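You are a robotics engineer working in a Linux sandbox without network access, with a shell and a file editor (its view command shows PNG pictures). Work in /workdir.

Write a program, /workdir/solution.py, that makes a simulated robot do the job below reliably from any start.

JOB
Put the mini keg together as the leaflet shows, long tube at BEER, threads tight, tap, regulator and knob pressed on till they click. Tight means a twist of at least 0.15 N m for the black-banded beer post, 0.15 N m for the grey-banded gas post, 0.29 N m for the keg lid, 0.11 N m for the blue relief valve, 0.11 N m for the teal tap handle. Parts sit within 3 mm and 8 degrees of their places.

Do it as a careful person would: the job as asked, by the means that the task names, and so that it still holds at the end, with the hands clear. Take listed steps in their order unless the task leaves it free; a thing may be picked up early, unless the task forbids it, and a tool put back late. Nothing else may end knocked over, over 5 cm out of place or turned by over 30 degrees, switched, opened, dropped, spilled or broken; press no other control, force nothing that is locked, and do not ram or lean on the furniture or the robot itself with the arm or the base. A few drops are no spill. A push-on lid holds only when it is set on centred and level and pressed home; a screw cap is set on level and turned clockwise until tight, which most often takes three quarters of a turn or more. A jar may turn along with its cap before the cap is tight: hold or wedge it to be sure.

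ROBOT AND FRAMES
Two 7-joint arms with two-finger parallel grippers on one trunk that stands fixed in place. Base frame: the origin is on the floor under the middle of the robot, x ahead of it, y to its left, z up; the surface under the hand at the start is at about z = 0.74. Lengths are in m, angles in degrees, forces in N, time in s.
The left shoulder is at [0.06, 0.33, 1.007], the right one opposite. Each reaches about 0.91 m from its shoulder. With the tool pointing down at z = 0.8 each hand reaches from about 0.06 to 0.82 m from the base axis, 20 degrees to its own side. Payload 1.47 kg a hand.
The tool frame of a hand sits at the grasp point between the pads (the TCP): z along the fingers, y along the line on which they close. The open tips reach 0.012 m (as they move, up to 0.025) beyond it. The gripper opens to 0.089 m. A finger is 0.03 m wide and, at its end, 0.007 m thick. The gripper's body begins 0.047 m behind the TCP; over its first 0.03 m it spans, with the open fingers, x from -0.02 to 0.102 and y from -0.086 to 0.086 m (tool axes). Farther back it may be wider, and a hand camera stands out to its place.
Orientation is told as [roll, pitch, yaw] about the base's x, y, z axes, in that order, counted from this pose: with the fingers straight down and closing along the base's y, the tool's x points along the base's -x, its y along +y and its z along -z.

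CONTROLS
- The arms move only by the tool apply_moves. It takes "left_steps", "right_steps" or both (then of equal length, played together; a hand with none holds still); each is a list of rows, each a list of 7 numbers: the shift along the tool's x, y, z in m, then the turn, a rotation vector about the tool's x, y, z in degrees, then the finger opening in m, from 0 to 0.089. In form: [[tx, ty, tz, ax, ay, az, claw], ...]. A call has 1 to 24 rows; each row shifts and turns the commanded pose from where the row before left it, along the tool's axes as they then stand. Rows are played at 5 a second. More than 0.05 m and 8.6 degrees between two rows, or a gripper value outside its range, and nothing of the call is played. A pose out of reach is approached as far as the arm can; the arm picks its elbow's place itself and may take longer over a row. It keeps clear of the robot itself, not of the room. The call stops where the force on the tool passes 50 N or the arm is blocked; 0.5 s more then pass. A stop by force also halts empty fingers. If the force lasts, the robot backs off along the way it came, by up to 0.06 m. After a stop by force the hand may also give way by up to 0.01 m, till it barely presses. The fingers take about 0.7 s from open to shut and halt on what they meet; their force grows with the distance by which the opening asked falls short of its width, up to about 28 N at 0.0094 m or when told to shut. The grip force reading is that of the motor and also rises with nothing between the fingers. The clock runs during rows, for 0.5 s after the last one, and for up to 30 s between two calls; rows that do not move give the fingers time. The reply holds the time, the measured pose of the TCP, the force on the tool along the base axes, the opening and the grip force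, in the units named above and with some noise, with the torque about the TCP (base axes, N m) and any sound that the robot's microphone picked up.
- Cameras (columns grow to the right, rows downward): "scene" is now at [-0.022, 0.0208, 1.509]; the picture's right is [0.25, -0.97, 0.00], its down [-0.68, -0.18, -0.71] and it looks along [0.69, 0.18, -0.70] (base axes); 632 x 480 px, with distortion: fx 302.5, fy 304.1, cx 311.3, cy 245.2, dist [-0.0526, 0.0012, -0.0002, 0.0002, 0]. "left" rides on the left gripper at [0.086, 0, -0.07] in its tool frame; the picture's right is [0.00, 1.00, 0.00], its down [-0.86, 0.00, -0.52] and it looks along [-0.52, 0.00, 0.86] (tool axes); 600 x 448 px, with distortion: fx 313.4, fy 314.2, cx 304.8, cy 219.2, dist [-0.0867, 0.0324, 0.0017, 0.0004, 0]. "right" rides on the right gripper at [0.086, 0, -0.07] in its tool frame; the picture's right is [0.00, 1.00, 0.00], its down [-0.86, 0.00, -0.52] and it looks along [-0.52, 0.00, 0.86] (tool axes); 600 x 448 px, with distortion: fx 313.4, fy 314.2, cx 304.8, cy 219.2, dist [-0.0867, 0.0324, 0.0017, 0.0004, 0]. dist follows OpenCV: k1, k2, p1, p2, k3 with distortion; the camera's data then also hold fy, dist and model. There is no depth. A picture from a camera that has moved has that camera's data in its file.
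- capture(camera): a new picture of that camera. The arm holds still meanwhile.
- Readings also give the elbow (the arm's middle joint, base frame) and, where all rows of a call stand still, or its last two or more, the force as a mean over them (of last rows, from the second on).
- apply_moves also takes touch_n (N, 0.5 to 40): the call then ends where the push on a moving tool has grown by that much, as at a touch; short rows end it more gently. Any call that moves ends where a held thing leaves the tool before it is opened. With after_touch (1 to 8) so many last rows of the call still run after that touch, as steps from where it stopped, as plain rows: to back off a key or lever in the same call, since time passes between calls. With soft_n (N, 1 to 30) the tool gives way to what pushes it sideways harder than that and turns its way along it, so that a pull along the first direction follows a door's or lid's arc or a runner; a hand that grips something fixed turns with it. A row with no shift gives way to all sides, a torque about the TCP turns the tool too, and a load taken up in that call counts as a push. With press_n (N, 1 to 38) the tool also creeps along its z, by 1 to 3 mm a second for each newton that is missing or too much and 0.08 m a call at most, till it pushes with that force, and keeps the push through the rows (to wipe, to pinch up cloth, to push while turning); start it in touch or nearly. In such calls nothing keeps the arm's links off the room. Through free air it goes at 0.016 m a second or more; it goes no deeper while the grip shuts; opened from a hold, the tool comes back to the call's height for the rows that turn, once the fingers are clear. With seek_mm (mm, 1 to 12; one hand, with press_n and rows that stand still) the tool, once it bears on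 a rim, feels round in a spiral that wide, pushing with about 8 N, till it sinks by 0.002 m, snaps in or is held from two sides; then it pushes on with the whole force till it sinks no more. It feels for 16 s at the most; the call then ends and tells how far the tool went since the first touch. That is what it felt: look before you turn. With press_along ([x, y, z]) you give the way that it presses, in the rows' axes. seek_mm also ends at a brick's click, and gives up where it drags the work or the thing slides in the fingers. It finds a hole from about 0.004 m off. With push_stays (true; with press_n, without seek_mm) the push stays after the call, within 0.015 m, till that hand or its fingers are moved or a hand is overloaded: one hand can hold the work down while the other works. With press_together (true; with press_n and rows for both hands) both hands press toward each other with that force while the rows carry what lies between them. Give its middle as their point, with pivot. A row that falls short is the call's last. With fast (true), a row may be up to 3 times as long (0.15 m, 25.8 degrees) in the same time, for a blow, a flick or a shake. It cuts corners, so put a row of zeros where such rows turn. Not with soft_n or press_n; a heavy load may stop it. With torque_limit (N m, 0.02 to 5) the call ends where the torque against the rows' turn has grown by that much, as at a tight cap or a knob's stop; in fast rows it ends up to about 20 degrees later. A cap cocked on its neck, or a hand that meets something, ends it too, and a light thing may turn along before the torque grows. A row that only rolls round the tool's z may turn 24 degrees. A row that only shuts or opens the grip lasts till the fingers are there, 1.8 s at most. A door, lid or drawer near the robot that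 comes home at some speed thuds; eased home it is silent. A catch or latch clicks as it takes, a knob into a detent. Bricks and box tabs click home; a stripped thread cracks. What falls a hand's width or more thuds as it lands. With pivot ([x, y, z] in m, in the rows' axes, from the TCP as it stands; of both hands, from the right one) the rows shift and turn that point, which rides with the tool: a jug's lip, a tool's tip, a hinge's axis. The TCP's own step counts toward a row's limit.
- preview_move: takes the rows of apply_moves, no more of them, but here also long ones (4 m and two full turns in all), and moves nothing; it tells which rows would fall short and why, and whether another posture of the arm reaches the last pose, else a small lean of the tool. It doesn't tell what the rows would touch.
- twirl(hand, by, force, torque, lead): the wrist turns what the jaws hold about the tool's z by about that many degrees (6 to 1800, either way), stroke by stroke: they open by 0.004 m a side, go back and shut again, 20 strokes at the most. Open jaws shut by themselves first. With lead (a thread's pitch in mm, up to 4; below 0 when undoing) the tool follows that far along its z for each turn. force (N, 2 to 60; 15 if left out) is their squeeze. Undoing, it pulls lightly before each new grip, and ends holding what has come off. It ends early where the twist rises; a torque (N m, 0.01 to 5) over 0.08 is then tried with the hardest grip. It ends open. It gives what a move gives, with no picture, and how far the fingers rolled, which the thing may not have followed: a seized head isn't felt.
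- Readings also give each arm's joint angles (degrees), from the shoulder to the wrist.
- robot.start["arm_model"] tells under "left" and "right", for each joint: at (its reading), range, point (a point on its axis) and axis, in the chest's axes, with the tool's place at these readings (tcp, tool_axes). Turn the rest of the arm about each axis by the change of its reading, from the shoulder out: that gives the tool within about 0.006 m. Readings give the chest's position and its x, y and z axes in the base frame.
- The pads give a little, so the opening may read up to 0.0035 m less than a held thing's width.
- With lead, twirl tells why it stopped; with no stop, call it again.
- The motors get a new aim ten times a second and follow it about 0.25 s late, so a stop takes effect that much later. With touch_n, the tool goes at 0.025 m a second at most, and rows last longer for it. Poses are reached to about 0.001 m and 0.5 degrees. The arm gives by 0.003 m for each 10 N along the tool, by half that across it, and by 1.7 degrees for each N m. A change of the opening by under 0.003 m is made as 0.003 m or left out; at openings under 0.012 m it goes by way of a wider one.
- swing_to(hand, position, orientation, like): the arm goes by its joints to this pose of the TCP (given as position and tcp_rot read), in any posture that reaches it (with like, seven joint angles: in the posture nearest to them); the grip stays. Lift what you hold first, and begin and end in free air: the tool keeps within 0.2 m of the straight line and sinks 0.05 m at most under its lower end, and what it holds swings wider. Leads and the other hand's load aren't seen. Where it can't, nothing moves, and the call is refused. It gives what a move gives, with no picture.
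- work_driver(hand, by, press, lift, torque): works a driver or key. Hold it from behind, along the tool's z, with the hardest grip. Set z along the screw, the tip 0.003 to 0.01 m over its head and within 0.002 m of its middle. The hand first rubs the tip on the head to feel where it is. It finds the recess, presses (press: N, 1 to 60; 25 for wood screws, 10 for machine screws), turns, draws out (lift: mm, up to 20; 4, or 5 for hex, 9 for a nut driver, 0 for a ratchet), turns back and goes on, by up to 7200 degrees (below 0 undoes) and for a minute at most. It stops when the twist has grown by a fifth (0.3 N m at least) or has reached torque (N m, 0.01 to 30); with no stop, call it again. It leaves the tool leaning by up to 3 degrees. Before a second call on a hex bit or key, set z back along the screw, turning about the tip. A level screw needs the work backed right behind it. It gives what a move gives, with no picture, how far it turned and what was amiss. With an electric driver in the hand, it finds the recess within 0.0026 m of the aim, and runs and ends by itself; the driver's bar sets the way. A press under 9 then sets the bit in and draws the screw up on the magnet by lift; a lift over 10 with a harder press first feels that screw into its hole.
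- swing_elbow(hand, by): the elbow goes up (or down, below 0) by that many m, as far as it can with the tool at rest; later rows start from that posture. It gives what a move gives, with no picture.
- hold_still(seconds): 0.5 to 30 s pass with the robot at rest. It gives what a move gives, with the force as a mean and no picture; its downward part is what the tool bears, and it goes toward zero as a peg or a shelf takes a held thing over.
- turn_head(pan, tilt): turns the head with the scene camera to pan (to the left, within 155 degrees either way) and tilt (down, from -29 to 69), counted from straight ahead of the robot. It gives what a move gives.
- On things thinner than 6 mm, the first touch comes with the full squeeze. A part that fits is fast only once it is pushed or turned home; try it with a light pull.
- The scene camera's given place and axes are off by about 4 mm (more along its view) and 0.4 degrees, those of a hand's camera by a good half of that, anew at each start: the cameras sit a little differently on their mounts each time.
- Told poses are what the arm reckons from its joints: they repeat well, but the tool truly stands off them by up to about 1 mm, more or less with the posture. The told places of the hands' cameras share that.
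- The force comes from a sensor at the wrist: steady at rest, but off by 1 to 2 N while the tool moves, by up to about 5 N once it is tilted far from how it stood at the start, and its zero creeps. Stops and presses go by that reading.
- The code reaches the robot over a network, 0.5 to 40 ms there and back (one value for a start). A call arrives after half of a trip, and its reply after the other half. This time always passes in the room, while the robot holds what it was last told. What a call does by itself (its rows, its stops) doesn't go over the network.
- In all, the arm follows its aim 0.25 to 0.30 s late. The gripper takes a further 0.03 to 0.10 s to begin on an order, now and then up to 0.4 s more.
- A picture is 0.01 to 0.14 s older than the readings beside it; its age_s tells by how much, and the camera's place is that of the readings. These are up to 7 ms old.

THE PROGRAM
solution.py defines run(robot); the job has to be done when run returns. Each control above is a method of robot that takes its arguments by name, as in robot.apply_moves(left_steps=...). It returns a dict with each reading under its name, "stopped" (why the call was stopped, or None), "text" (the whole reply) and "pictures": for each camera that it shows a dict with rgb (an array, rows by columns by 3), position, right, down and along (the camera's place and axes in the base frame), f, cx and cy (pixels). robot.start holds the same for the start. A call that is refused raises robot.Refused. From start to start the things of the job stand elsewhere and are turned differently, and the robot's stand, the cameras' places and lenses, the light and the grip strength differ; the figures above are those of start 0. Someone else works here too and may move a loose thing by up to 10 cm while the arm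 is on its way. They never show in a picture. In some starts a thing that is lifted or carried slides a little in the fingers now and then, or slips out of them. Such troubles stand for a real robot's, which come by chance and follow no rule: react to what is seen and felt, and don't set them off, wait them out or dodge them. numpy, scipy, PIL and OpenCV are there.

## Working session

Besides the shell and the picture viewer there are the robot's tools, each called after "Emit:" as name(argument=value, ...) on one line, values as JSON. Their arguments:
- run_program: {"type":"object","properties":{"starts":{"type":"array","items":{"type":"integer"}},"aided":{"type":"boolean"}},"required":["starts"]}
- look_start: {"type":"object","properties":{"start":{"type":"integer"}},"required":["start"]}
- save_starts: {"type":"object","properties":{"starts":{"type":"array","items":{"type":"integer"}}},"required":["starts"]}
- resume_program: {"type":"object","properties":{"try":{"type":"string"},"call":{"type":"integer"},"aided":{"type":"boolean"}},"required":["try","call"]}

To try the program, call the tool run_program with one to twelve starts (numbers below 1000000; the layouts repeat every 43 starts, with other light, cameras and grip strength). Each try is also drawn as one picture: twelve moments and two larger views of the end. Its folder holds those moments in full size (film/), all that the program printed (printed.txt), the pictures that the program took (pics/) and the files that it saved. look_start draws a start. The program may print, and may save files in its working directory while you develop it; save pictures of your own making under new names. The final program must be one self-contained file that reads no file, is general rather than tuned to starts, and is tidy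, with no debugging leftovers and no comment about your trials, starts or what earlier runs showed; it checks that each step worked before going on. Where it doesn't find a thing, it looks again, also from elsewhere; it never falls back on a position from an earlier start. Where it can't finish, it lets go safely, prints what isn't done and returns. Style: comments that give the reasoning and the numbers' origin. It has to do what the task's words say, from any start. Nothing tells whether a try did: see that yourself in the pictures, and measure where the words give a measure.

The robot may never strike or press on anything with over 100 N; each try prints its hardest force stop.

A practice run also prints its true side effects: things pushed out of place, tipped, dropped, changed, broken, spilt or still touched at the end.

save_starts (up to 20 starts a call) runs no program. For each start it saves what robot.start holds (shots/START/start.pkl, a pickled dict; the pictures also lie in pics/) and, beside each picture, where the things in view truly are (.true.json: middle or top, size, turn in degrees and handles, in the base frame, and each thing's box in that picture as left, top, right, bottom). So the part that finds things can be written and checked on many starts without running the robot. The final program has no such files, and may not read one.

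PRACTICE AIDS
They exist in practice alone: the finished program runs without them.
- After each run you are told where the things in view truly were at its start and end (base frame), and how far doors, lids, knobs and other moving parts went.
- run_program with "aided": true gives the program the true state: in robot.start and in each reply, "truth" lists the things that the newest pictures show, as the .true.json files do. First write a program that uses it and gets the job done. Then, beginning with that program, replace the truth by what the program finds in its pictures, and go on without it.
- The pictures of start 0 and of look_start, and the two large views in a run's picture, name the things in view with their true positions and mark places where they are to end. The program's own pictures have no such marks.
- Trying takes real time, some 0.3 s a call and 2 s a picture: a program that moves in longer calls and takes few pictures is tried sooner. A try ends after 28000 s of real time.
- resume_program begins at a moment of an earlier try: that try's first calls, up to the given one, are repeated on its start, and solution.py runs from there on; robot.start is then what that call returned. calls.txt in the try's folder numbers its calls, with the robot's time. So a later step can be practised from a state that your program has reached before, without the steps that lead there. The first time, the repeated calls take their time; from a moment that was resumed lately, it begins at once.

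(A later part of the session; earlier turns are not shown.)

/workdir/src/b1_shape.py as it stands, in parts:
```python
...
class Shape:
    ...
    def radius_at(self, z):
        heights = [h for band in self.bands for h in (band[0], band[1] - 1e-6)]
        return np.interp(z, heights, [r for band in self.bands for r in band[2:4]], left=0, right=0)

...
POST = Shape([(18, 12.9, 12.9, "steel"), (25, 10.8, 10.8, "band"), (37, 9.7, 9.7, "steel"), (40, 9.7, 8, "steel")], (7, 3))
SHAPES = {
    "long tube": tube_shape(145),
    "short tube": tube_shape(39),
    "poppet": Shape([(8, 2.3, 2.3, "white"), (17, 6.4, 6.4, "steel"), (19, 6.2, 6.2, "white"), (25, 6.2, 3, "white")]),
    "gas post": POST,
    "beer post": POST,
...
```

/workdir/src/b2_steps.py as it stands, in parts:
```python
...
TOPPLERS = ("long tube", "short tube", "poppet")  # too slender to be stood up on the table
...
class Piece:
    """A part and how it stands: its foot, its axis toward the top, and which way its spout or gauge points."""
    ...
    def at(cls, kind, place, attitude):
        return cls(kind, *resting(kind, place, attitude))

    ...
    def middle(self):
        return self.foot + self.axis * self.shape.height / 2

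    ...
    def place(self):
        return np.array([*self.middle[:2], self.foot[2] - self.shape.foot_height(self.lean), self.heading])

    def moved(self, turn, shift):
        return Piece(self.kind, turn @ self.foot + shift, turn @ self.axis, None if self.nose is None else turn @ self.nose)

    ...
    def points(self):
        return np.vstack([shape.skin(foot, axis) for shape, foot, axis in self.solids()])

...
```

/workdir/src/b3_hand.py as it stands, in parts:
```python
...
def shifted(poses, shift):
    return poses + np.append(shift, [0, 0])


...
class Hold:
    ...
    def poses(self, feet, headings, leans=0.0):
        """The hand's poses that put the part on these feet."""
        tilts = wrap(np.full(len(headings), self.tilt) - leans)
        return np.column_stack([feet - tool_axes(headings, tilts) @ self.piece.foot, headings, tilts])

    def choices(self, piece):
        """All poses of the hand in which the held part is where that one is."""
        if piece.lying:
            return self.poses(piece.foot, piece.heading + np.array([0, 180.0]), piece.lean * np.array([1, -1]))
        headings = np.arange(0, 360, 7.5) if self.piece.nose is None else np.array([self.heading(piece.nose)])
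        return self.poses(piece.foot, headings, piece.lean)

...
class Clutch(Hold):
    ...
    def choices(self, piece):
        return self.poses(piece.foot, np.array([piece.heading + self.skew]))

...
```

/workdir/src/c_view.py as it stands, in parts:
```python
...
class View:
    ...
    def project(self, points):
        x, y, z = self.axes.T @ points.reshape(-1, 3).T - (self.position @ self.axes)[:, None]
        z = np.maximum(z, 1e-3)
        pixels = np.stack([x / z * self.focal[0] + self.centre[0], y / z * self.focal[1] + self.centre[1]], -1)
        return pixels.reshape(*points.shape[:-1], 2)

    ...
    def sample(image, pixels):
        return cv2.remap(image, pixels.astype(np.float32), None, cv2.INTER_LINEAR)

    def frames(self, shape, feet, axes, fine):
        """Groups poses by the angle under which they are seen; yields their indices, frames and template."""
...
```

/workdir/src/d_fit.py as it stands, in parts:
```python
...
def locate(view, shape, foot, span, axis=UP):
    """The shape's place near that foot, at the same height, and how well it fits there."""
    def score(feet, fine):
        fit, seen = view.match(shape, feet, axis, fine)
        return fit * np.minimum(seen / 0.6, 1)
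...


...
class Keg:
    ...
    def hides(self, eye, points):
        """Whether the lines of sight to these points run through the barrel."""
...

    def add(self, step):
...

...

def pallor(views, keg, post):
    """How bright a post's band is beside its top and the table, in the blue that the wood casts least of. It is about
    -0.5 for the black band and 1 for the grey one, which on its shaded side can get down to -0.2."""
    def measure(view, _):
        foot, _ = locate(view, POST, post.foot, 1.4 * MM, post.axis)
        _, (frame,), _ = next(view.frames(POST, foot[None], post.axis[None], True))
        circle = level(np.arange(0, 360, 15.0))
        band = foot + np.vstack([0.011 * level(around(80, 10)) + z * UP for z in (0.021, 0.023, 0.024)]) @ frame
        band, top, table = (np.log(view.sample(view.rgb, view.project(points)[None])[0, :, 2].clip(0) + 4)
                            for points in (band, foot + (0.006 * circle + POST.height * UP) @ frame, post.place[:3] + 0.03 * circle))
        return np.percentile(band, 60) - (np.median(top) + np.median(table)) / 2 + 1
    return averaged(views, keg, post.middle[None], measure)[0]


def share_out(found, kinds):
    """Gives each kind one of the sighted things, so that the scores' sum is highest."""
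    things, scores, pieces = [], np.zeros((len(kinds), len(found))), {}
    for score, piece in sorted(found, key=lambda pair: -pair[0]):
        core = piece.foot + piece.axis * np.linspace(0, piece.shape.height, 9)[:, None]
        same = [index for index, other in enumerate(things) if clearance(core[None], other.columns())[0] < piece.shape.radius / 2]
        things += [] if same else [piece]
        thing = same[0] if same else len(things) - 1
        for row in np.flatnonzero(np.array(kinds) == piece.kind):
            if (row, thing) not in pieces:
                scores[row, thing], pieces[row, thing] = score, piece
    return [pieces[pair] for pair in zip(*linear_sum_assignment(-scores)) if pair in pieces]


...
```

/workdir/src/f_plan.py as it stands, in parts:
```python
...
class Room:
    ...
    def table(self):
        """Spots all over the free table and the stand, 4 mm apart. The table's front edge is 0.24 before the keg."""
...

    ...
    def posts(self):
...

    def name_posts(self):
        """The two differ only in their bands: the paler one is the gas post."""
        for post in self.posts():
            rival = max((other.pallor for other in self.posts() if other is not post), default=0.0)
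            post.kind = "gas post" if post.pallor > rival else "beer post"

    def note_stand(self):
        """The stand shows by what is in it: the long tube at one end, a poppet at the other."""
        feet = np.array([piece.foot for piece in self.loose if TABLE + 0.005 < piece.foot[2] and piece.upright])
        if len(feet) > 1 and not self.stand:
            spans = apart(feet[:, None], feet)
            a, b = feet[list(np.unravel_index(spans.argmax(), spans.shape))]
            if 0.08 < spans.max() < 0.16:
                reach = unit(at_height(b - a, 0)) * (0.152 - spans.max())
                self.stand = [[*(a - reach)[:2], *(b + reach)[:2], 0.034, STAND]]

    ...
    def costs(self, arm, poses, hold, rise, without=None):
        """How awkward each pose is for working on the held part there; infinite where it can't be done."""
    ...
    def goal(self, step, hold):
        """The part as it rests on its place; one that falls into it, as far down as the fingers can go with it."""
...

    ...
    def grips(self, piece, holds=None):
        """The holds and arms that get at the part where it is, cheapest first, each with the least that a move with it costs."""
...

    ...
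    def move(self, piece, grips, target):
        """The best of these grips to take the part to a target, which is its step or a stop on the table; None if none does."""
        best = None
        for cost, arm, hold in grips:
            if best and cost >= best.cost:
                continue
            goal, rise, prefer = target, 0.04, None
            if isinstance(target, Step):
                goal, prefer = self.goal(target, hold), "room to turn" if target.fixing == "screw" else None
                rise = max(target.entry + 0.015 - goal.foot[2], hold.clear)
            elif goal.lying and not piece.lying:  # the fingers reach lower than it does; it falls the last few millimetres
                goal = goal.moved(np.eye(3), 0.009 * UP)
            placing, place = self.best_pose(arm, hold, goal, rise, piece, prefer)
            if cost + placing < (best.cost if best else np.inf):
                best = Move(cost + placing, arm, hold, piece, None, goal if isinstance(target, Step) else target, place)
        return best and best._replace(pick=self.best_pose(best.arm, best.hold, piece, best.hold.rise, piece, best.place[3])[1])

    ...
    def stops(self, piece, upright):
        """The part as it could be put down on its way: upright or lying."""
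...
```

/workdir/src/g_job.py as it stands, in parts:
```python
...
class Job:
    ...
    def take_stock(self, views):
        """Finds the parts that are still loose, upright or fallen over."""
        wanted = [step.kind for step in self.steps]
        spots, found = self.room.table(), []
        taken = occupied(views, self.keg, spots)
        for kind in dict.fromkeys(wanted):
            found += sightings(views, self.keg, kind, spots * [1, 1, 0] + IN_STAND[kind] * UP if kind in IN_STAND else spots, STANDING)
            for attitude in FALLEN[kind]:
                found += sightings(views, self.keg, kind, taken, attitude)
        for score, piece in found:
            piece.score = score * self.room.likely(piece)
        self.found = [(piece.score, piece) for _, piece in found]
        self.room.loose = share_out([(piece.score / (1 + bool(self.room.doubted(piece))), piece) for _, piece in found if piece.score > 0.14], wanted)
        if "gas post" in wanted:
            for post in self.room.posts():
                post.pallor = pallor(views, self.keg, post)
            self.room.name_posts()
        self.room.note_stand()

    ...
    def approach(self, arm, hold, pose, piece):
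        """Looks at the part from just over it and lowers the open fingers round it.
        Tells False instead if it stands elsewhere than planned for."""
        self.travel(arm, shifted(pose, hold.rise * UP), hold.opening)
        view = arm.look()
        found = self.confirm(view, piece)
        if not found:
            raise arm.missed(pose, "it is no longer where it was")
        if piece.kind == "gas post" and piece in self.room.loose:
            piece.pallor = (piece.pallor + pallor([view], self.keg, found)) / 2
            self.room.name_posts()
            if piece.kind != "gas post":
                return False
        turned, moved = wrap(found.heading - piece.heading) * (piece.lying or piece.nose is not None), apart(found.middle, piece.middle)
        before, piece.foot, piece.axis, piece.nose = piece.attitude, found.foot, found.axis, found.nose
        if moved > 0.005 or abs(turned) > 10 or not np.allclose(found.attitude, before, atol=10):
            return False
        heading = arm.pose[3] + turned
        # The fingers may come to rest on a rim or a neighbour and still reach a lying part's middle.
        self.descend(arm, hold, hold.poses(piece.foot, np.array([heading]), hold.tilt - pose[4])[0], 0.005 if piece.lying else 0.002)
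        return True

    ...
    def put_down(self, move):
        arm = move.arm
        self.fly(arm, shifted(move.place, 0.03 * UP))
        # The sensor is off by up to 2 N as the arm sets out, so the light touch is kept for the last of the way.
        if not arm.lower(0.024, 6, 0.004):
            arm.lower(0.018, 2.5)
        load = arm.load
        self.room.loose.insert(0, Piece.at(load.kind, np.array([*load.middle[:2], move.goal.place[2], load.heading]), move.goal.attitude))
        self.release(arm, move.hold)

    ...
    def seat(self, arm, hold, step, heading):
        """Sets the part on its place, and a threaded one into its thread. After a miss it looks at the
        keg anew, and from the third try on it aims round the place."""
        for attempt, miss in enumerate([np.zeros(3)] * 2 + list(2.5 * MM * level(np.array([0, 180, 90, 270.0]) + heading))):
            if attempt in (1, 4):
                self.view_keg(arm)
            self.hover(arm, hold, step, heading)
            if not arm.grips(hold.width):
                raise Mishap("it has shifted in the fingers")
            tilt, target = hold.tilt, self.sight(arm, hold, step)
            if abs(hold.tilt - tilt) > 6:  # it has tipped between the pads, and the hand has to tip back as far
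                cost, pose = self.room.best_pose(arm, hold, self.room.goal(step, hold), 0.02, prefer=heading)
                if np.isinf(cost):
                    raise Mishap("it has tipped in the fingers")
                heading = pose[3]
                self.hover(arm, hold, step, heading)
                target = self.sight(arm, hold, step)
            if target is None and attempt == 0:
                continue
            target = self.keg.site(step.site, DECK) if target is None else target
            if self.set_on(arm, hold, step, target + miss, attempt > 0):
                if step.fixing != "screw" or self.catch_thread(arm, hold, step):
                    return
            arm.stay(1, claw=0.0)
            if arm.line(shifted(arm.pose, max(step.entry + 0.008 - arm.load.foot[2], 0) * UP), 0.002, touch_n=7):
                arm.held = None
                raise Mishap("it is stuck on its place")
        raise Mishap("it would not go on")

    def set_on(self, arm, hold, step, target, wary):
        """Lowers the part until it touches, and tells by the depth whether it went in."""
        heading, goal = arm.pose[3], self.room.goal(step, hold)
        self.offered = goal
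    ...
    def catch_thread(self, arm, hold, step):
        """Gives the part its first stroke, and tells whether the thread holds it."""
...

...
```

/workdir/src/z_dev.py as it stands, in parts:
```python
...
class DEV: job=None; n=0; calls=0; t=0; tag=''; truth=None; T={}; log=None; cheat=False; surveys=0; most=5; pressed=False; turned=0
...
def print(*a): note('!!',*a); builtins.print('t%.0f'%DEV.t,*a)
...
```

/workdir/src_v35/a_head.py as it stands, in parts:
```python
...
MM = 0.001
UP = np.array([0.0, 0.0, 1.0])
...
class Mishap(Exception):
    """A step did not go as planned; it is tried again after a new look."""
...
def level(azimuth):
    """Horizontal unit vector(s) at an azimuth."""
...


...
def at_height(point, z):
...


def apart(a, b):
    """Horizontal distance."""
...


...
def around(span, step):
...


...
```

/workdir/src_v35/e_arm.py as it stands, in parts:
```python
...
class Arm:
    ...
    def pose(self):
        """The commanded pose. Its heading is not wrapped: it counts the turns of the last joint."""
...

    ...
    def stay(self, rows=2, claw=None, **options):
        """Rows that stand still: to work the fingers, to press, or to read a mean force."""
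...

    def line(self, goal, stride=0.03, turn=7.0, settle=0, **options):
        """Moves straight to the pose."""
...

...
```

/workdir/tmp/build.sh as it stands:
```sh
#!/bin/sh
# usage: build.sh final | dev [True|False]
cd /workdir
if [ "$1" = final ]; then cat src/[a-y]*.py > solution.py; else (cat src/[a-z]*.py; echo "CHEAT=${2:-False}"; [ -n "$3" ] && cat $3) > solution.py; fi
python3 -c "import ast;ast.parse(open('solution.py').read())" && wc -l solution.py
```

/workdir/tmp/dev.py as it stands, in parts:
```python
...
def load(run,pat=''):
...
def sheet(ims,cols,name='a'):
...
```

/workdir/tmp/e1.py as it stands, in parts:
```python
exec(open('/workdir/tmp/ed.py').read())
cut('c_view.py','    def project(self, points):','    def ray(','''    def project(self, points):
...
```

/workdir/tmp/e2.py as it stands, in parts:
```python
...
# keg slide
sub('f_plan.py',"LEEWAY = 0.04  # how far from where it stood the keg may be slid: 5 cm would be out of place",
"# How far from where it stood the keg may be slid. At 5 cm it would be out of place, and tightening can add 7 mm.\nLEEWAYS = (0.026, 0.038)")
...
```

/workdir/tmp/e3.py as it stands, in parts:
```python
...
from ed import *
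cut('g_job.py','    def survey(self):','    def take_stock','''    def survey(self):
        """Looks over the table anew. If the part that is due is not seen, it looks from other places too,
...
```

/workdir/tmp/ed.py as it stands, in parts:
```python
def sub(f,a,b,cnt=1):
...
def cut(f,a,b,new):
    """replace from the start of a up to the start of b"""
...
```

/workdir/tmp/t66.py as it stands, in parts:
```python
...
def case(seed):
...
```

```bash
cd /workdir && cat > tmp/t83.py <<'E'
exec(open('/workdir/tmp/dev.py').read())
R=pickle.load(open('tmp/posts.pkl','rb'))
def old(r): return np.percentile(r['band'][:,2],60)-(np.median(r['top'][:,2])+np.median(r['table'][:,2]))/2+1
ok=[r for r in R if r['topo'].mean()>0.9 and r['bando'].mean()>0.7]
print(len(ok))
def tab(r,c=2): return np.median(r['table'][r['tableo']>0.9,c]) if (r['tableo']>0.9).sum()>3 else r['med'][c]
F={'old':old,
 'b-tab':lambda r:np.percentile(r['band'][:,2],60)-tab(r),
 'b-tabG':lambda r:np.percentile(r['band'][:,2],60)-tab(r,1),
 'b-med':lambda r:np.percentile(r['band'][:,2],60)-r['med'][2],
 'b25-tab':lambda r:np.percentile(r['band2'][:,2],25)-tab(r),
 'b50-tab':lambda r:np.percentile(r['band2'][:,2],50)-tab(r),
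 'b75-tab':lambda r:np.percentile(r['band2'][:,2],75)-tab(r),
 'b50-neck':lambda r:np.percentile(r['band2'][:,2],50)-np.median(r['neck'][:,2]),
 'b50-top':lambda r:np.percentile(r['band2'][:,2],50)-np.median(r['top'][:,2]),
 'b50-tt':lambda r:np.percentile(r['band2'][:,2],50)-(np.median(r['top'][:,2])+tab(r))/2,
 'b50-tn':lambda r:np.percentile(r['band2'][:,2],50)-(np.median(r['neck'][:,2])+tab(r))/2,
}
for lo,hi in((0,2.5),(2.5,4),(4,7),(7,99)):
    s=[r for r in ok if lo<=0.007*np.sin(np.radians(r['ang']))/r['d']*313<hi]; g=[r for r in s if r['k'][0]=='g']; b=[r for r in s if r['k'][0]=='b']
    print('px',lo,hi,len(g),len(b))
    for n,f in F.items():
        G=np.array([f(r) for r in g]); B=np.array([f(r) for r in b])
        print('  %-9s'%n,'gas',np.percentile(G,[0,5,50,100]).round(2),'beer',np.percentile(B,[0,50,95,100]).round(2),'d %.1f'%((G.mean()-B.mean())/np.sqrt((G.var()+B.var())/2)))
E
python3 tmp/t83.py
```

```text
528
px 0 2.5 85 94
  old       gas [-0.87 -0.59  0.89  2.42] beer [-1.44 -0.53  0.28  2.38] d 1.9
  b-tab     gas [-1.19 -1.08  0.05  1.67] beer [-2.37 -1.12 -0.37  1.01] d 1.8
  b-tabG    gas [-2.31 -2.11 -0.68  1.  ] beer [-2.93 -2.22 -1.27  0.83] d 2.1
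  b-med     gas [-2.2  -1.77 -0.39  1.14] beer [-2.63 -1.81 -0.67  1.17] d 2.0
  b25-tab   gas [-2.27 -1.71 -0.66  1.35] beer [-2.93 -1.71 -0.5  -0.44] d 1.4
  b50-tab   gas [-2.01 -1.29 -0.08  1.61] beer [-2.55 -1.32 -0.41  0.19] d 1.6
  b75-tab   gas [-0.93 -0.71  0.24  1.76] beer [-1.96 -0.92 -0.21  1.22] d 1.8
  b50-neck  gas [-0.93 -0.78 -0.01  0.66] beer [-1.82 -1.03 -0.58  0.49] d 2.7
  b50-top   gas [-2.72 -2.53 -0.71  1.36] beer [-3.1  -2.18 -0.85  0.08] d 1.6
  b50-tt    gas [-2.04 -1.87 -0.25  1.34] beer [-2.62 -1.74 -0.77  0.14] d 1.7
  b50-tn    gas [-1.23 -1.   -0.01  1.06] beer [-2.17 -1.26 -0.61  0.34] d 2.1
px 2.5 4 134 134
  old       gas [-1.   -0.64  0.21  2.29] beer [-1.67 -0.82  0.11  1.29] d 1.9
  b-tab     gas [-1.48 -1.18 -0.34  1.76] beer [-2.41 -1.53 -0.42  0.73] d 2.1
  b-tabG    gas [-2.17 -1.86 -0.94  0.56] beer [-2.98 -2.24 -1.57  0.42] d 2.2
  b-med     gas [-2.02 -1.43 -0.39  1.02] beer [-2.52 -1.71 -0.69  0.52] d 2.3
  b25-tab   gas [-2.07 -1.9  -1.24  1.13] beer [-3.15 -2.11 -0.83  0.49] d 1.5
  b50-tab   gas [-1.7  -1.52 -0.67  1.62] beer [-2.89 -1.8  -0.76  0.63] d 1.9
  b75-tab   gas [-1.15 -0.64  0.07  1.81] beer [-1.88 -1.17  0.03  0.83] d 2.2
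  b50-neck  gas [-1.07 -0.66 -0.08  1.4 ] beer [-2.04 -1.5  -0.47  0.62] d 3.2
  b50-top   gas [-2.93 -2.52 -1.42  0.67] beer [-3.39 -2.49 -1.26 -0.08] d 1.5
  b50-tt    gas [-2.16 -1.91 -1.11  1.15] beer [-3.04 -2.12 -1.04  0.24] d 1.8
  b50-tn    gas [-1.37 -1.02 -0.4   1.18] beer [-2.42 -1.63 -0.72  0.33] d 2.6
px 4 7 5 6
  old       gas [0.96 0.99 1.42 1.65] beer [-1.37 -1.   -0.51 -0.5 ] d 7.8
  b-tab     gas [0.17 0.19 0.3  0.52] beer [-1.86 -1.69 -1.18 -1.15] d 8.9
  b-tabG    gas [-0.22 -0.21 -0.18 -0.12] beer [-2.38 -2.2  -1.69 -1.67] d 9.9
  b-med     gas [0.3  0.31 0.38 0.58] beer [-1.95 -1.7  -1.22 -1.22] d 9.7
  b25-tab   gas [-0.11 -0.11  0.07  0.33] beer [-2.48 -2.23 -2.01 -1.99] d 13.1
  b50-tab   gas [0.13 0.14 0.24 0.48] beer [-2.14 -1.95 -1.46 -1.43] d 9.9
  b75-tab   gas [0.24 0.25 0.37 0.62] beer [-1.58 -1.2  -0.88 -0.81] d 8.1
  b50-neck  gas [-0.08 -0.01  0.33  0.55] beer [-2.   -1.55 -1.35 -1.33] d 8.6
  b50-top   gas [-0.45 -0.37  0.28  0.74] beer [-3.12 -2.63 -2.06 -1.99] d 6.9
  b50-tt    gas [-0.1  -0.07  0.37  0.61] beer [-2.63 -2.34 -1.79 -1.77] d 8.7
  b50-tn    gas [0.02 0.07 0.26 0.52] beer [-1.98 -1.81 -1.41 -1.38] d 10.2
px 7 99 32 38
  old       gas [0.02 0.04 1.32 2.33] beer [-1.82 -0.68 -0.16 -0.05] d 3.0
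  b-tab     gas [-0.62 -0.35  0.37  1.76] beer [-2.25 -1.53 -1.01 -0.79] d 4.0
  b-tabG    gas [-1.79 -1.75 -0.26  0.52] beer [-2.78 -2.24 -1.95 -1.73] d 3.0
  b-med     gas [-0.38 -0.32  0.39  1.37] beer [-2.02 -1.08 -0.59 -0.51] d 3.3
  b25-tab   gas [-1.11 -0.66 -0.12  1.33] beer [-2.5  -1.89 -1.28 -0.97] d 4.1
  b50-tab   gas [-0.73 -0.44  0.24  1.62] beer [-2.37 -1.72 -1.14 -0.83] d 4.1
  b75-tab   gas [-0.38 -0.24  0.49  1.84] beer [-2.2  -1.33 -0.9  -0.63] d 4.1
  b50-neck  gas [-0.15 -0.07  0.3   0.77] beer [-1.8  -1.4  -0.97 -0.53] d 6.0
  b50-top   gas [-1.71 -1.66 -0.    0.8 ] beer [-3.51 -1.95 -1.33 -0.82] d 2.2
  b50-tt    gas [-1.06 -1.05  0.18  1.19] beer [-2.94 -1.89 -1.36 -1.14] d 3.2
  b50-tn    gas [-0.4  -0.27  0.3   1.2 ] beer [-1.91 -1.6  -1.23 -0.68] d 5.5
```

```bash
cd /workdir && cat > tmp/t84.py <<'E'
exec(open('/workdir/tmp/dev.py').read())
R=pickle.load(open('tmp/posts.pkl','rb'))
ok=[r for r in R if r['necko'].mean()>0.9 and r['band2o'].mean()>0.9]
print(len(R),len(ok))
def bn(r): return r['band2'].reshape(3,17,3),r['neck']
def mk(c,rows,sl,q,how):
    def f(r):
        b,n=bn(r); b=b[rows,sl][...,c].mean(-1).mean(0); n=n[sl][...,c].mean(-1)
        return np.percentile(b-n,q) if how else np.percentile(b,q)-np.percentile(n,q)
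    return f
F={}
for cn,c in(('B',[2]),('G',[1]),('all',[0,1,2])):
  for rn,rows in(('all',slice(0,3)),('mid',slice(1,2))):
    for sn,sl in(('80',slice(0,17)),('50',slice(3,14))):
      for how in(0,1):
        F['%s %s %s %d'%(cn,rn,sn,how)]=mk(c,rows,sl,50,how)
for n,f in F.items():
    o=[]
    for lo,hi in((0,2.5),(2.5,4),(4,99)):
        s=[r for r in ok if lo<=0.007*np.sin(np.radians(r['ang']))/r['d']*313<hi]; G=np.array([f(r) for r in s if r['k'][0]=='g']); B=np.array([f(r) for r in s if r['k'][0]=='b'])
        o.append('g %5.2f %5.2f %5.2f b %5.2f %5.2f %5.2f d %.1f'%(*np.percentile(G,[0,5,50]),*np.percentile(B,[50,95,100]),(G.mean()-B.mean())/np.sqrt((G.var()+B.var())/2)))
    print('%-14s'%n,' | '.join(o))
f=F['B all 80 0']
g=sorted([r for r in ok if r['k'][0]=='g'],key=f)[:24]; b=sorted([r for r in ok if r['k'][0]=='b'],key=f)[::-1][:24]
ims=[]
for r in g+b:
    im=r['im'].copy(); cv2.putText(im,'%s %.2f f%.2f'%(r['k'][0],f(r),r['fit']),(2,12),0,0.4,(255,255,0)); cv2.putText(im,r['run'][1:3]+r['run'][9:]+' '+r['no'],(2,105),0,0.4,(255,255,0)); ims.append(im)
sheet(ims,12)
E
python3 tmp/t84.py
```

```text
569 541
B all 80 0     g -0.90 -0.78 -0.01 b -1.03 -0.60  0.51 d 2.7 | g -1.08 -0.68 -0.07 b -1.47 -0.39  0.57 d 3.0 | g -0.21 -0.09  0.32 b -1.43 -0.96 -0.52 d 6.0
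B all 80 1     g -0.90 -0.75 -0.08 b -1.02 -0.58  0.83 d 2.6 | g -0.97 -0.58 -0.05 b -1.40 -0.27  0.65 d 2.9 | g -0.12 -0.09  0.33 b -1.42 -0.89 -0.47 d 5.8
B all 50 0     g -1.01 -0.81 -0.01 b -1.18 -0.54  0.39 d 2.5 | g -1.10 -0.85 -0.30 b -1.67 -0.44  0.05 d 2.6 | g -0.10 -0.05  0.30 b -1.66 -0.93 -0.58 d 5.4
B all 50 1     g -0.97 -0.79 -0.08 b -1.09 -0.55  0.83 d 2.5 | g -1.09 -0.89 -0.23 b -1.61 -0.41  0.05 d 2.7 | g -0.12 -0.09  0.30 b -1.62 -0.88 -0.53 d 5.4
B mid 80 0     g -0.91 -0.81 -0.00 b -1.06 -0.59  0.49 d 2.7 | g -1.10 -0.68 -0.07 b -1.47 -0.40  0.61 d 3.0 | g -0.17 -0.08  0.32 b -1.47 -1.06 -0.49 d 6.3
B mid 80 1     g -0.90 -0.76 -0.07 b -1.00 -0.58  0.81 d 2.6 | g -0.96 -0.58 -0.05 b -1.42 -0.26  0.67 d 2.9 | g -0.18 -0.12  0.33 b -1.46 -0.84 -0.51 d 5.9
B mid 50 0     g -1.00 -0.83  0.01 b -1.19 -0.55  0.37 d 2.5 | g -1.17 -0.85 -0.31 b -1.67 -0.43  0.09 d 2.7 | g -0.17 -0.08  0.27 b -1.74 -0.97 -0.66 d 5.6
B mid 50 1     g -0.98 -0.80 -0.07 b -1.09 -0.55  0.81 d 2.5 | g -1.09 -0.81 -0.27 b -1.62 -0.41  0.11 d 2.7 | g -0.19 -0.14  0.29 b -1.70 -0.82 -0.51 d 5.2
G all 80 0     g -0.66 -0.61 -0.21 b -0.81 -0.45  0.20 d 2.4 | g -1.04 -0.82 -0.44 b -1.22 -0.80  0.13 d 2.7 | g -0.88 -0.75  0.01 b -1.27 -1.09 -1.04 d 3.9
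G all 80 1     g -0.63 -0.60 -0.19 b -0.79 -0.43  0.45 d 2.3 | g -1.00 -0.79 -0.40 b -1.22 -0.81  0.16 d 2.9 | g -0.80 -0.72 -0.04 b -1.27 -1.08 -1.01 d 4.3
G all 50 0     g -0.84 -0.75 -0.16 b -0.96 -0.48  0.20 d 2.3 | g -1.25 -0.94 -0.61 b -1.41 -0.93 -0.18 d 2.5 | g -0.87 -0.86 -0.03 b -1.45 -1.26 -1.21 d 4.1
G all 50 1     g -0.81 -0.74 -0.18 b -0.93 -0.46  0.45 d 2.2 | g -1.10 -0.91 -0.63 b -1.38 -0.87 -0.18 d 2.5 | g -0.86 -0.83 -0.06 b -1.44 -1.17 -1.15 d 4.2
G mid 80 0     g -0.63 -0.61 -0.20 b -0.84 -0.44  0.19 d 2.4 | g -1.02 -0.81 -0.44 b -1.25 -0.79  0.19 d 2.8 | g -0.80 -0.75 -0.01 b -1.27 -1.11 -1.06 d 4.2
G mid 80 1     g -0.64 -0.60 -0.19 b -0.78 -0.43  0.43 d 2.3 | g -0.96 -0.79 -0.40 b -1.24 -0.80  0.11 d 3.0 | g -0.76 -0.73 -0.05 b -1.29 -1.09 -1.02 d 4.5
G mid 50 0     g -0.80 -0.74 -0.16 b -0.96 -0.48  0.19 d 2.3 | g -1.21 -0.95 -0.61 b -1.42 -0.88 -0.12 d 2.5 | g -0.88 -0.83 -0.02 b -1.45 -1.27 -1.19 d 4.3
G mid 50 1     g -0.80 -0.77 -0.17 b -0.94 -0.46  0.43 d 2.2 | g -1.12 -0.90 -0.62 b -1.40 -0.84 -0.12 d 2.5 | g -0.84 -0.81 -0.06 b -1.44 -1.22 -1.17 d 4.3
all all 80 0   g -0.73 -0.63 -0.14 b -0.86 -0.51  0.22 d 2.5 | g -0.94 -0.80 -0.34 b -1.24 -0.83  0.17 d 3.0 | g -0.62 -0.56  0.07 b -1.31 -1.08 -1.06 d 5.1
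all all 80 1   g -0.70 -0.65 -0.14 b -0.86 -0.51  0.45 d 2.6 | g -0.87 -0.73 -0.33 b -1.22 -0.85  0.25 d 3.2 | g -0.58 -0.55  0.00 b -1.27 -1.13 -1.10 d 5.7
all all 50 0   g -0.85 -0.76 -0.12 b -0.96 -0.51  0.22 d 2.5 | g -1.10 -0.88 -0.56 b -1.43 -0.98 -0.18 d 2.6 | g -0.68 -0.63  0.01 b -1.42 -1.25 -1.23 d 5.2
all all 50 1   g -0.78 -0.72 -0.14 b -0.95 -0.54  0.45 d 2.4 | g -1.03 -0.86 -0.56 b -1.38 -0.89 -0.18 d 2.7 | g -0.59 -0.58 -0.01 b -1.37 -1.24 -1.18 d 5.3
all mid 80 0   g -0.76 -0.65 -0.14 b -0.87 -0.53  0.21 d 2.6 | g -0.96 -0.78 -0.36 b -1.26 -0.83  0.23 d 3.0 | g -0.64 -0.58  0.04 b -1.32 -1.14 -1.09 d 5.3
all mid 80 1   g -0.72 -0.65 -0.14 b -0.87 -0.51  0.43 d 2.6 | g -0.83 -0.70 -0.33 b -1.25 -0.83  0.26 d 3.2 | g -0.54 -0.53  0.02 b -1.29 -1.15 -1.11 d 6.1
all mid 50 0   g -0.80 -0.76 -0.12 b -0.96 -0.51  0.21 d 2.5 | g -1.03 -0.90 -0.56 b -1.43 -0.96 -0.12 d 2.7 | g -0.65 -0.61  0.02 b -1.43 -1.27 -1.20 d 5.3
all mid 50 1   g -0.79 -0.75 -0.13 b -0.96 -0.55  0.43 d 2.4 | g -1.03 -0.86 -0.55 b -1.41 -0.87 -0.11 d 2.7 | g -0.65 -0.58 -0.02 b -1.38 -1.27 -1.26 d 5.5
```

View /workdir/tmp/a.png

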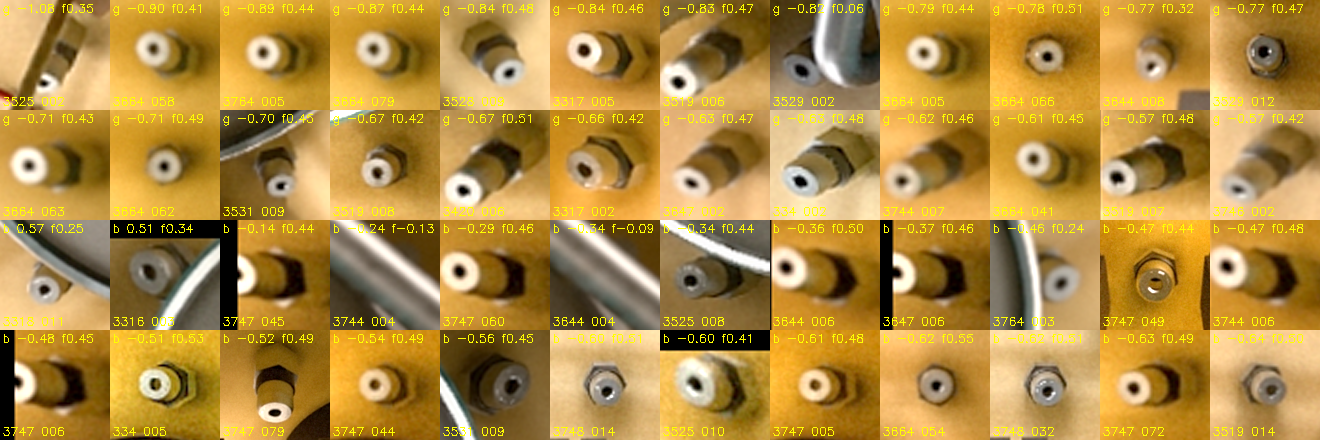

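```bash
cd /workdir && cat > tmp/t85.py <<'E'
exec(open('/workdir/tmp/dev.py').read())
R=pickle.load(open('tmp/posts.pkl','rb'))
from collections import defaultdict
def px(r): return 0.007*np.sin(np.radians(r['ang']))/r['d']*313
def raw(r,c=[0,1,2]): return np.median(r['band2'].reshape(3,17,3)[1][:,c].mean(-1)-r['neck'][:,c].mean(-1))
ok=[r for r in R if r['necko'].mean()>0.9 and r['band2o'].mean()>0.9 and r['fit']>0.36]
for lo,hi in((0,1),(1,1.5),(1.5,2),(2,2.5),(2.5,3),(3,4),(4,8),(8,99)):
    s=[r for r in ok if lo<=px(r)<hi]; o=''
    for k in 'gb':
        a=[raw(r) for r in s if r['k'][0]==k]; o+=' %s n%d %s'%(k,len(a),np.percentile(a,[0,10,50,90,100]).round(2) if a else '')
    print(lo,hi,o)
def ev(r):
    p=px(r); return (raw(r)+0.85*np.tanh(p/2.5))*min(p/3,2)
G=defaultdict(list)
last={}
for r in ok:
    no=int(r['no']); 
    if no<=15: grp=0
    elif r['tag'].startswith('approach'): grp=-no
    else:
        k=r['run']; 
        if k not in last or no-last[k][1]>5: last[k]=[no,no]
        last[k][1]=no; grp=last[k][0]
    G[(r['run'],grp,r['k'][0])].append(ev(r))
for nm,sel in(('first',lambda g:g==0),('survey',lambda g:g>0),('approach',lambda g:g<0)):
    for k in 'gb': print(nm,k,np.sort([sum(v) for key,v in G.items() if sel(key[1]) and key[2]==k]).round(1))
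E
python3 tmp/t85.py
```

```text
0 1  g n10 [-0.65 -0.51 -0.14 -0.08  0.  ] b n11 [-0.84 -0.77 -0.63 -0.43 -0.37]
1 1.5  g n9 [-0.44 -0.27 -0.16 -0.01  0.02] b n20 [-0.99 -0.92 -0.79 -0.61 -0.57]
1.5 2  g n22 [-0.72 -0.68 -0.28  0.18  0.39] b n20 [-0.98 -0.93 -0.78 -0.66 -0.56]
2 2.5  g n33 [-0.56 -0.51 -0.07  0.22  0.33] b n43 [-1.26 -1.16 -0.99 -0.84 -0.78]
2.5 3  g n56 [-0.83 -0.59 -0.28  0.2   0.32] b n83 [-1.62 -1.4  -1.2  -1.02 -0.4 ]
3 4  g n53 [-0.83 -0.66 -0.42  0.17  0.5 ] b n57 [-1.74 -1.57 -1.32 -1.02 -0.74]
4 8  g n29 [-0.54 -0.51  0.02  0.26  0.43] b n27 [-1.68 -1.49 -1.26 -1.17 -1.11]
8 99  g n6 [-0.18 -0.17 -0.08  0.14  0.18] b n17 [-1.54 -1.44 -1.34 -1.24 -1.15]
first g [0.3 0.4 0.4 0.4 0.4 0.5 0.5 0.5 0.7 0.7 0.8 0.8 0.9 0.9 0.9 1.  1.  1.1 1.1 1.6 1.6 1.6 1.8 1.8 1.8 1.8 1.8 2.  2.  2.  2.4 2.7 3.2 4.1]
first b [-3.8 -3.7 -3.6 -3.4 -3.4 -3.2 -2.9 -2.8 -2.8 -2.7 -2.6 -2.6 -2.5 -2.4 -2.3 -2.  -1.9 -1.8 -1.7 -1.7 -1.6 -1.6 -1.5 -1.4 -1.3 -1.3 -1.1 -1.1 -1.1 -0.9 -0.9 -0.8 -0.7 -0.7]
survey g [0.3 0.4 0.5 0.7 0.8 0.9 1.1 1.7 1.8]
survey b [-2.4 -2.3 -1.8 -1.7 -1.6 -1.5 -1.3 -1.3 -1.2 -1.2 -1.  -0.8 -0.6]
approach g [0.1 0.2 0.4 0.6 0.6 0.6 0.6 0.7 0.8 0.8 0.8 0.9 1.  1.  1.1 1.1 1.1 1.2 1.2 1.3 1.3 1.4 1.5 1.5 1.6 1.6 1.6 1.7 1.7 1.7 1.7 1.7 1.8 1.8 1.8 1.9 1.9 1.9 2.  2.  2.1 2.1 2.2 2.2 2.3 2.6]
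approach b [-1.4 -1.3 -1.2 -1.2 -1.2 -1.1 -1.1 -1.1 -1.1 -1.1 -1.1 -1.  -1.  -1.  -1.  -1.  -1.  -1.  -0.9 -0.9 -0.9 -0.9 -0.9 -0.9 -0.9 -0.9 -0.8 -0.8 -0.8 -0.8 -0.8 -0.8 -0.8 -0.8 -0.8 -0.8 -0.8 -0.8 -0.8
 -0.7 -0.7 -0.7 -0.7 -0.7 -0.6 -0.6 -0.6 -0.6 -0.5 -0.4 -0.4 -0.4 -0.4 -0.2 -0.2 -0.2 -0.   0.3]
```

```bash
cd /workdir && cp -r src src_v36 && cat tmp/ed.py && python3 - <<'E'
exec(open('tmp/ed.py').read())
s=open('src/d_fit.py').read()
a=s.index('def pallor(views'); b=s.index('def share_out')
s=s[:a]+'''def pallor(views, keg, post):
    """How much the pictures speak for the grey band (over 0) or the black one (under 0). The band is set against the
    steel over it, which gets the same light. In the light's logarithm the grey band is about 0.2 darker than that,
    the black one 1.3, or 0.7 where it shows only a pixel wide. The wider it shows, the more a picture counts."""
    total = 0.0
    for view in views:
        foot, fit = locate(view, POST, post.foot, 2.8 * MM, post.axis)
        _, (frame,), _ = next(view.frames(POST, foot[None], post.axis[None], True))
        rings = view.project(foot + np.array([POST.radius_at(z) * level(around(80, 10)) + z * UP for z in (0.022, 0.031)]) @ frame)
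        if fit > 0.36 and view.sample(view.open, rings).mean() > 0.95 and not keg.hides(view.position, post.middle[None])[0]:
            band, steel = np.log(view.sample(view.rgb, rings).clip(0) + 4).mean(2)
            width = np.linalg.norm(view.project(foot + 0.025 * post.axis) - view.project(foot + 0.018 * post.axis))
            total += (np.median(band - steel) + np.interp(width, [1, 3], [0.45, 0.8])) * min(width / 3, 2)
    return total


'''+s[b:]
open('src/d_fit.py','w').write(s)
E
```

```text
def sub(f,a,b,cnt=1):
    f='/workdir/src/'+f; s=open(f).read(); assert a in s,(f,a); open(f,'w').write(s.replace(a,b,cnt))
def cut(f,a,b,new):
    """replace from the start of a up to the start of b"""
    f='/workdir/src/'+f; s=open(f).read(); i=s.index(a); j=s.index(b,i+1) if b else len(s); open(f,'w').write(s[:i]+new+s[j:])
```

```bash
cd /workdir && python3 - <<'E'
exec(open('tmp/ed.py').read())
cut('f_plan.py','    def name_posts(self):','    def note_stand','''    def name_posts(self):
        """The two differ only in their bands: the paler one is the gas post."""
        posts = sorted(self.posts(), key=lambda post: post.pallor)
        for post, kind in zip(posts, ["beer post", "gas post"] if len(posts) > 1 or posts and posts[0].pallor < 0 else ["gas post"]):
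            post.kind = kind

''')
sub('g_job.py','''        spots, found = self.room.table(), []
''','''        spots, found, known = self.room.table(), [], self.room.posts()
''')
sub('g_job.py','''                post.pallor = pallor(views, self.keg, post)
''','''                post.pallor = pallor(views, self.keg, post) + sum(old.pallor for old in known if apart(old.middle, post.middle) < 0.015)
''')
sub('g_job.py','piece.pallor = (piece.pallor + pallor([view], self.keg, found)) / 2','piece.pallor += pallor([view], self.keg, found)')
sub('g_job.py','''        self.room.loose.insert(0, Piece.at(load.kind, np.array([*load.middle[:2], move.goal.place[2], load.heading]), move.goal.attitude))
''','''        stop = Piece.at(load.kind, np.array([*load.middle[:2], move.goal.place[2], load.heading]), move.goal.attitude)
        stop.pallor = move.piece.pallor
        self.room.loose.insert(0, stop)
''')
sub('g_job.py','''            if self.set_on(arm, hold, step, target + miss, attempt > 0):
                if step.fixing != "screw" or self.catch_thread(arm, hold, step):
                    return
''','''            entered = self.set_on(arm, hold, step, target + miss, attempt > 0)
            if entered and (step.fixing != "screw" or self.catch_thread(arm, hold, step)):
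                return
''')
sub('g_job.py','''                raise Mishap("it is stuck on its place")
''','''                raise Mishap("it is stuck on its place")
            if entered and step.kind == "gas post":  # the beer post goes over this port too, but its thread does not take
                self.move.piece.pallor -= 2
                if self.move.piece.pallor < -3:
                    raise Mishap("it seems to be the other post")
''')
E
python3 tmp/t79.py '03[3-7]*' 2>&1 | cut -c1-150
```

```text
033_start14 b -1.91 g 4.39
033_start15 b -1.62 g 2.71
033_start16 b -1.30 g 1.35
033_start17 b -4.00 g 1.95
033_start18 b -0.99 g 1.81 | b -1.15 gL 0.00 | b -1.12 gL 0.00 | b -1.17 gL 0.00 | b -0.92 gL 0.00
033_start4 b -0.94 g 1.47
034_start20 b -2.47 g 1.91 | b -1.42 gL 0.22
034_start22 b -1.22 g 3.16 | b -1.12 g 1.47
034_start23 b -3.78 g 6.73 | b -1.07 g 3.00
034_start24 b -1.05 g 2.86 | b -0.67 g 1.79
035_start0 b -4.40 g 1.42
035_start19 b -3.13 g 1.19
035_start25 b -1.08 g 1.01
035_start27 b -4.45 g 0.82
035_start28 b -3.35 g 3.28
035_start29 b -1.86 g 2.38
035_start30 b -4.72 g 5.54
035_start31 b -2.53 g 2.68
036_start44 b -0.66 g 2.86
036_start45 b -1.29 g 2.75
036_start46 b -3.95 g 1.08
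036_start47 b -0.70 g 1.76
036_start53 b -2.99 g 2.92
036_start56 b -3.47 g 0.77
036_start60 b -3.92 g 2.05
036_start64 b -1.54 g 0.90 | b -1.49 g 0.61 | b -1.40 g 0.51
037_start44 b -0.83 g 3.15
037_start45 b -1.26 g 2.69
037_start46 b -3.54 g 1.04
037_start47 b -0.80 g 2.13 | b -0.47 g 1.20 | b -0.67 g 0.44
037_start48 b -2.92 g 3.68 | b -1.92 g 2.52
037_start49 b -1.77 g 3.54
037_start56 b -2.96 g 1.75
037_start64 b -1.53 g 0.74
```

```bash
cd /workdir && cat > tmp/t86.py <<'E'
import sys
seeds=list(map(int,sys.argv[1:])); sys.argv=['x','0','0']
exec(open('/workdir/tmp/t66.py').read())
for seed in seeds:
    st,step,room,q=case(seed)
    G=room.grips(q); print(seed,q.kind,q.middle,[(round(c,1),a.side,round(h.tilt)) for c,a,h in G])
    n=0
    for stop in room.stops(q,False):
        for c,a,h in G:
            goal=stop.moved(np.eye(3),0.009*UP); poses=h.choices(goal); costs=room.costs(a,poses,h,0.04,q)
            pts=a.points(poses,h.opening)
            if n<8: print('  ',a.side,poses.round(3).tolist(),costs,pts[...,2].min(1).round(4))
            n+=1
E
python3 tmp/t86.py 2 11
```

```text
2 poppet [0.7189 0.2183 0.7525] [(np.float64(3.2), 'left', 150)]
   left [[0.461, -0.26, 0.759, 0.0, 60.0], [0.461, -0.26, 0.752, 180.0, -120.0]] [inf inf] [0.7335 0.5731]
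   left [[0.467, -0.273, 0.759, 45.0, 60.0], [0.467, -0.273, 0.752, 225.0, -120.0]] [inf inf] [0.7335 0.5731]
   left [[0.48, -0.279, 0.759, 90.0, 60.0], [0.48, -0.279, 0.752, 270.0, -120.0]] [inf inf] [0.7335 0.5706]
   left [[0.493, -0.273, 0.759, 135.0, 60.0], [0.493, -0.273, 0.752, 315.0, -120.0]] [inf inf] [0.7335 0.5327]
   left [[0.499, -0.26, 0.759, 180.0, 60.0], [0.499, -0.26, 0.752, 360.0, -120.0]] [inf inf] [0.7335 0.5731]
   left [[0.493, -0.247, 0.759, -135.0, 60.0], [0.493, -0.247, 0.752, 45.0, -120.0]] [inf inf] [0.7335 0.5731]
   left [[0.48, -0.241, 0.759, -90.0, 60.0], [0.48, -0.241, 0.752, 90.0, -120.0]] [inf inf] [0.7335 0.5731]
   left [[0.467, -0.247, 0.759, -45.0, 60.0], [0.467, -0.247, 0.752, 135.0, -120.0]] [inf inf] [0.7335 0.5731]
11 short tube [0.6642 0.1489 0.7595] [(np.float64(2.0), 'left', 150), (np.float64(2.6), 'left', -120), (np.float64(5.4), 'right', 150)]
   left [[0.368, 0.14, 0.757, 0.0, 65.0], [0.369, 0.14, 0.75, 180.0, -125.0]] [inf inf] [0.7331 0.5519]
   left [[0.373, 0.14, 0.744, 0.0, 155.0], [0.371, 0.14, 0.764, 180.0, -35.0]] [inf inf] [0.4646 0.7352]
   right [[0.368, 0.14, 0.757, 0.0, 65.0], [0.369, 0.14, 0.75, 180.0, -125.0]] [inf inf] [0.7331 0.5519]
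   left [[0.372, 0.132, 0.757, 45.0, 65.0], [0.372, 0.132, 0.75, 225.0, -125.0]] [inf inf] [0.7331 0.5519]
   left [[0.375, 0.135, 0.744, 45.0, 155.0], [0.374, 0.134, 0.764, 225.0, -35.0]] [inf inf] [0.4646 0.7352]
   right [[0.372, 0.132, 0.757, 45.0, 65.0], [0.372, 0.132, 0.75, 225.0, -125.0]] [inf inf] [0.7331 0.5519]
   left [[0.38, 0.128, 0.757, 90.0, 65.0], [0.38, 0.129, 0.75, 270.0, -125.0]] [inf inf] [0.7331 0.5519]
   left [[0.38, 0.133, 0.744, 90.0, 155.0], [0.38, 0.131, 0.764, 270.0, -35.0]] [inf inf] [0.4646 0.7352]
```

```bash
cd /workdir && python3 - <<'E'
exec(open('tmp/ed.py').read())
sub('f_plan.py','goal = goal.moved(np.eye(3), 0.009 * UP)','goal = goal.moved(np.eye(3), (0.018 if piece.kind in TOPPLERS and not piece.upright else 0.009) * UP)')
E
python3 tmp/t66.py l 2 11; timeout 500 python3 tmp/t66.py 14 90 2>&1 | grep -c OK;
```

```text
OK   2 st 26 poppet keg [0.65 0.  ] at [0.069 0.218] r 0.229 h 68 lean 180 l150/9.7* l55/2.8 1s
OK   11 st 4 short tube keg [0.55 0.  ] at [0.114 0.149] r 0.188 h -176 lean 180 l-120/9.3* l50/3.6 1s
71
```

```bash
cd /workdir && timeout 560 python3 tmp/t66.py 90 190 > tmp/mc.txt 2>&1; grep -c OK tmp/mc.txt; grep -v OK tmp/mc.txt | cut -c1-200
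```

```text
85
FAIL 94 st 1 poppet keg [0.6  0.05] at [0.187 0.171] r 0.254 h -157 lean 180  1s
FAIL 187 st 18 poppet keg [ 0.55 -0.05] at [0.028 0.221] r 0.223 h -114 lean 90  13s
```

```bash
cd /workdir && diff tmp/x2a.py tmp/x2b.py; awk 'length>125' src/[a-y]*.py | wc -l; awk 'length>130' src/[a-y]*.py | wc -l;  awk 'length>140' src/[a-y]*.py | wc -l; awk 'length>120' src/[a-y]*.py | wc -l; grep -h -E '!!.*slipped' runs/03[0-7]*/log.txt | sort | uniq -c
```

```text
33c33
< DROPS=set(TOPPLERS); LAST=10
---
> DROPS=set(SHAPES)-set(TOPPLERS); LAST=0
52
36
10
88
      1 !! Not finished (the gasket slipped out); left to do: gasket
      1 !! beer post: the beer post slipped out
      1 !! gasket: the gasket slipped out
      1 !! knob: the knob slipped out
      3 !! lid: the lid slipped out
      1 !! long tube: the long tube slipped out
      2 !! poppet: the poppet slipped out
      1 !! tap: the tap slipped out
      2 !! valve: the valve slipped out
```

```bash
cd /workdir && for f in src/[a-y]*.py; do awk -v f=$(basename $f .py) 'length>120 {print f":"FNR": "length}' $f; done | tr '\n' ' '; python3 -c "import black" ; python3 -c "import pyflakes"; python3 -c "import pycodestyle"
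```

```text
b1_shape:117: 123 b1_shape:131: 122 b2_steps:38: 125 b2_steps:39: 128 b2_steps:54: 136 b2_steps:106: 124 b3_hand:57: 132 b3_hand:94: 131 b3_hand:96: 125 b3_hand:97: 125 b3_hand:102: 131 b3_hand:128: 142 c_view:18: 121 c_view:24: 122 c_view:64: 131 c_view:69: 131 c_view:73: 124 c_view:81: 146 c_view:113: 121 c_view:134: 129 d_fit:31: 133 d_fit:35: 133 d_fit:45: 132 d_fit:63: 162 d_fit:70: 125 d_fit:77: 133 d_fit:112: 123 d_fit:130: 130 d_fit:140: 137 d_fit:246: 129 d_fit:261: 133 d_fit:279: 131 d_fit:280: 125 d_fit:292: 130 d_fit:309: 125 d_fit:310: 130 d_fit:345: 123 d_fit:353: 123 d_fit:363: 144 d_fit:365: 127 d_fit:372: 126 e_arm:50: 131 e_arm:62: 121 e_arm:78: 121 e_arm:112: 125 e_arm:167: 121 e_arm:177: 122 e_arm:188: 121 f_plan:40: 123 f_plan:56: 133 f_plan:89: 125 f_plan:110: 126 f_plan:126: 123 f_plan:133: 135 f_plan:146: 140 f_plan:152: 129 f_plan:163: 128 f_plan:172: 123 f_plan:177: 127 f_plan:200: 149 f_plan:225: 144 f_plan:237: 137 f_plan:242: 145 f_plan:275: 130 f_plan:278: 131 g_job:6: 125 g_job:26: 121 g_job:70: 124 g_job:81: 121 g_job:141: 128 g_job:168: 121 g_job:191: 126 g_job:203: 135 g_job:209: 150 g_job:212: 136 g_job:220: 142 g_job:293: 136 g_job:299: 133 g_job:311: 121 g_job:351: 140 g_job:413: 147 g_job:434: 124 g_job:458: 122 g_job:475: 126 g_job:477: 135 g_job:507: 125 g_job:514: 122 g_job:531: 134 Traceback (most recent call last):
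  File "<string>", line 1, in <module>
    import black
ModuleNotFoundError: No module named 'black'
Traceback (most recent call last):
  File "<string>", line 1, in <module>
    import pyflakes
ModuleNotFoundError: No module named 'pyflakes'
Traceback (most recent call last):
  File "<string>", line 1, in <module>
    import pycodestyle
ModuleNotFoundError: No module named 'pycodestyle'
```

```bash
cd /workdir && cp tmp/x2b.py tmp/x2c.py && cat >> tmp/x2c.py <<'E'
DROPS=set(SHAPES)-set(TOPPLERS)-{'gasket'}; LAST=0
_set_on=Job.set_on
def set_on(job,arm,hold,step,target,wary):
    n=len(job.steps)
    if step.kind=='gasket' and n not in DEV.dropped:
        DEV.dropped.add(n); off=level(DEV.rng.uniform(0,360))*DEV.rng.uniform(0.008,0.05)
        over=hold.poses(at_height(target+off,0.945),np.array([arm.pose[3]]))[0]
        arm.line(shifted(arm.pose,0.02*UP)); arm.line(over,settle=1); arm.held=None; arm.stay(2,claw=arm.gap+0.012)
        print('DROP gasket off',off[:2].round(3)); raise Mishap('dropped')
    return _set_on(job,arm,hold,step,target,wary)
Job.set_on=set_on
E
sh tmp/build.sh dev False tmp/x2c.py
```

```text
2290 solution.py
```

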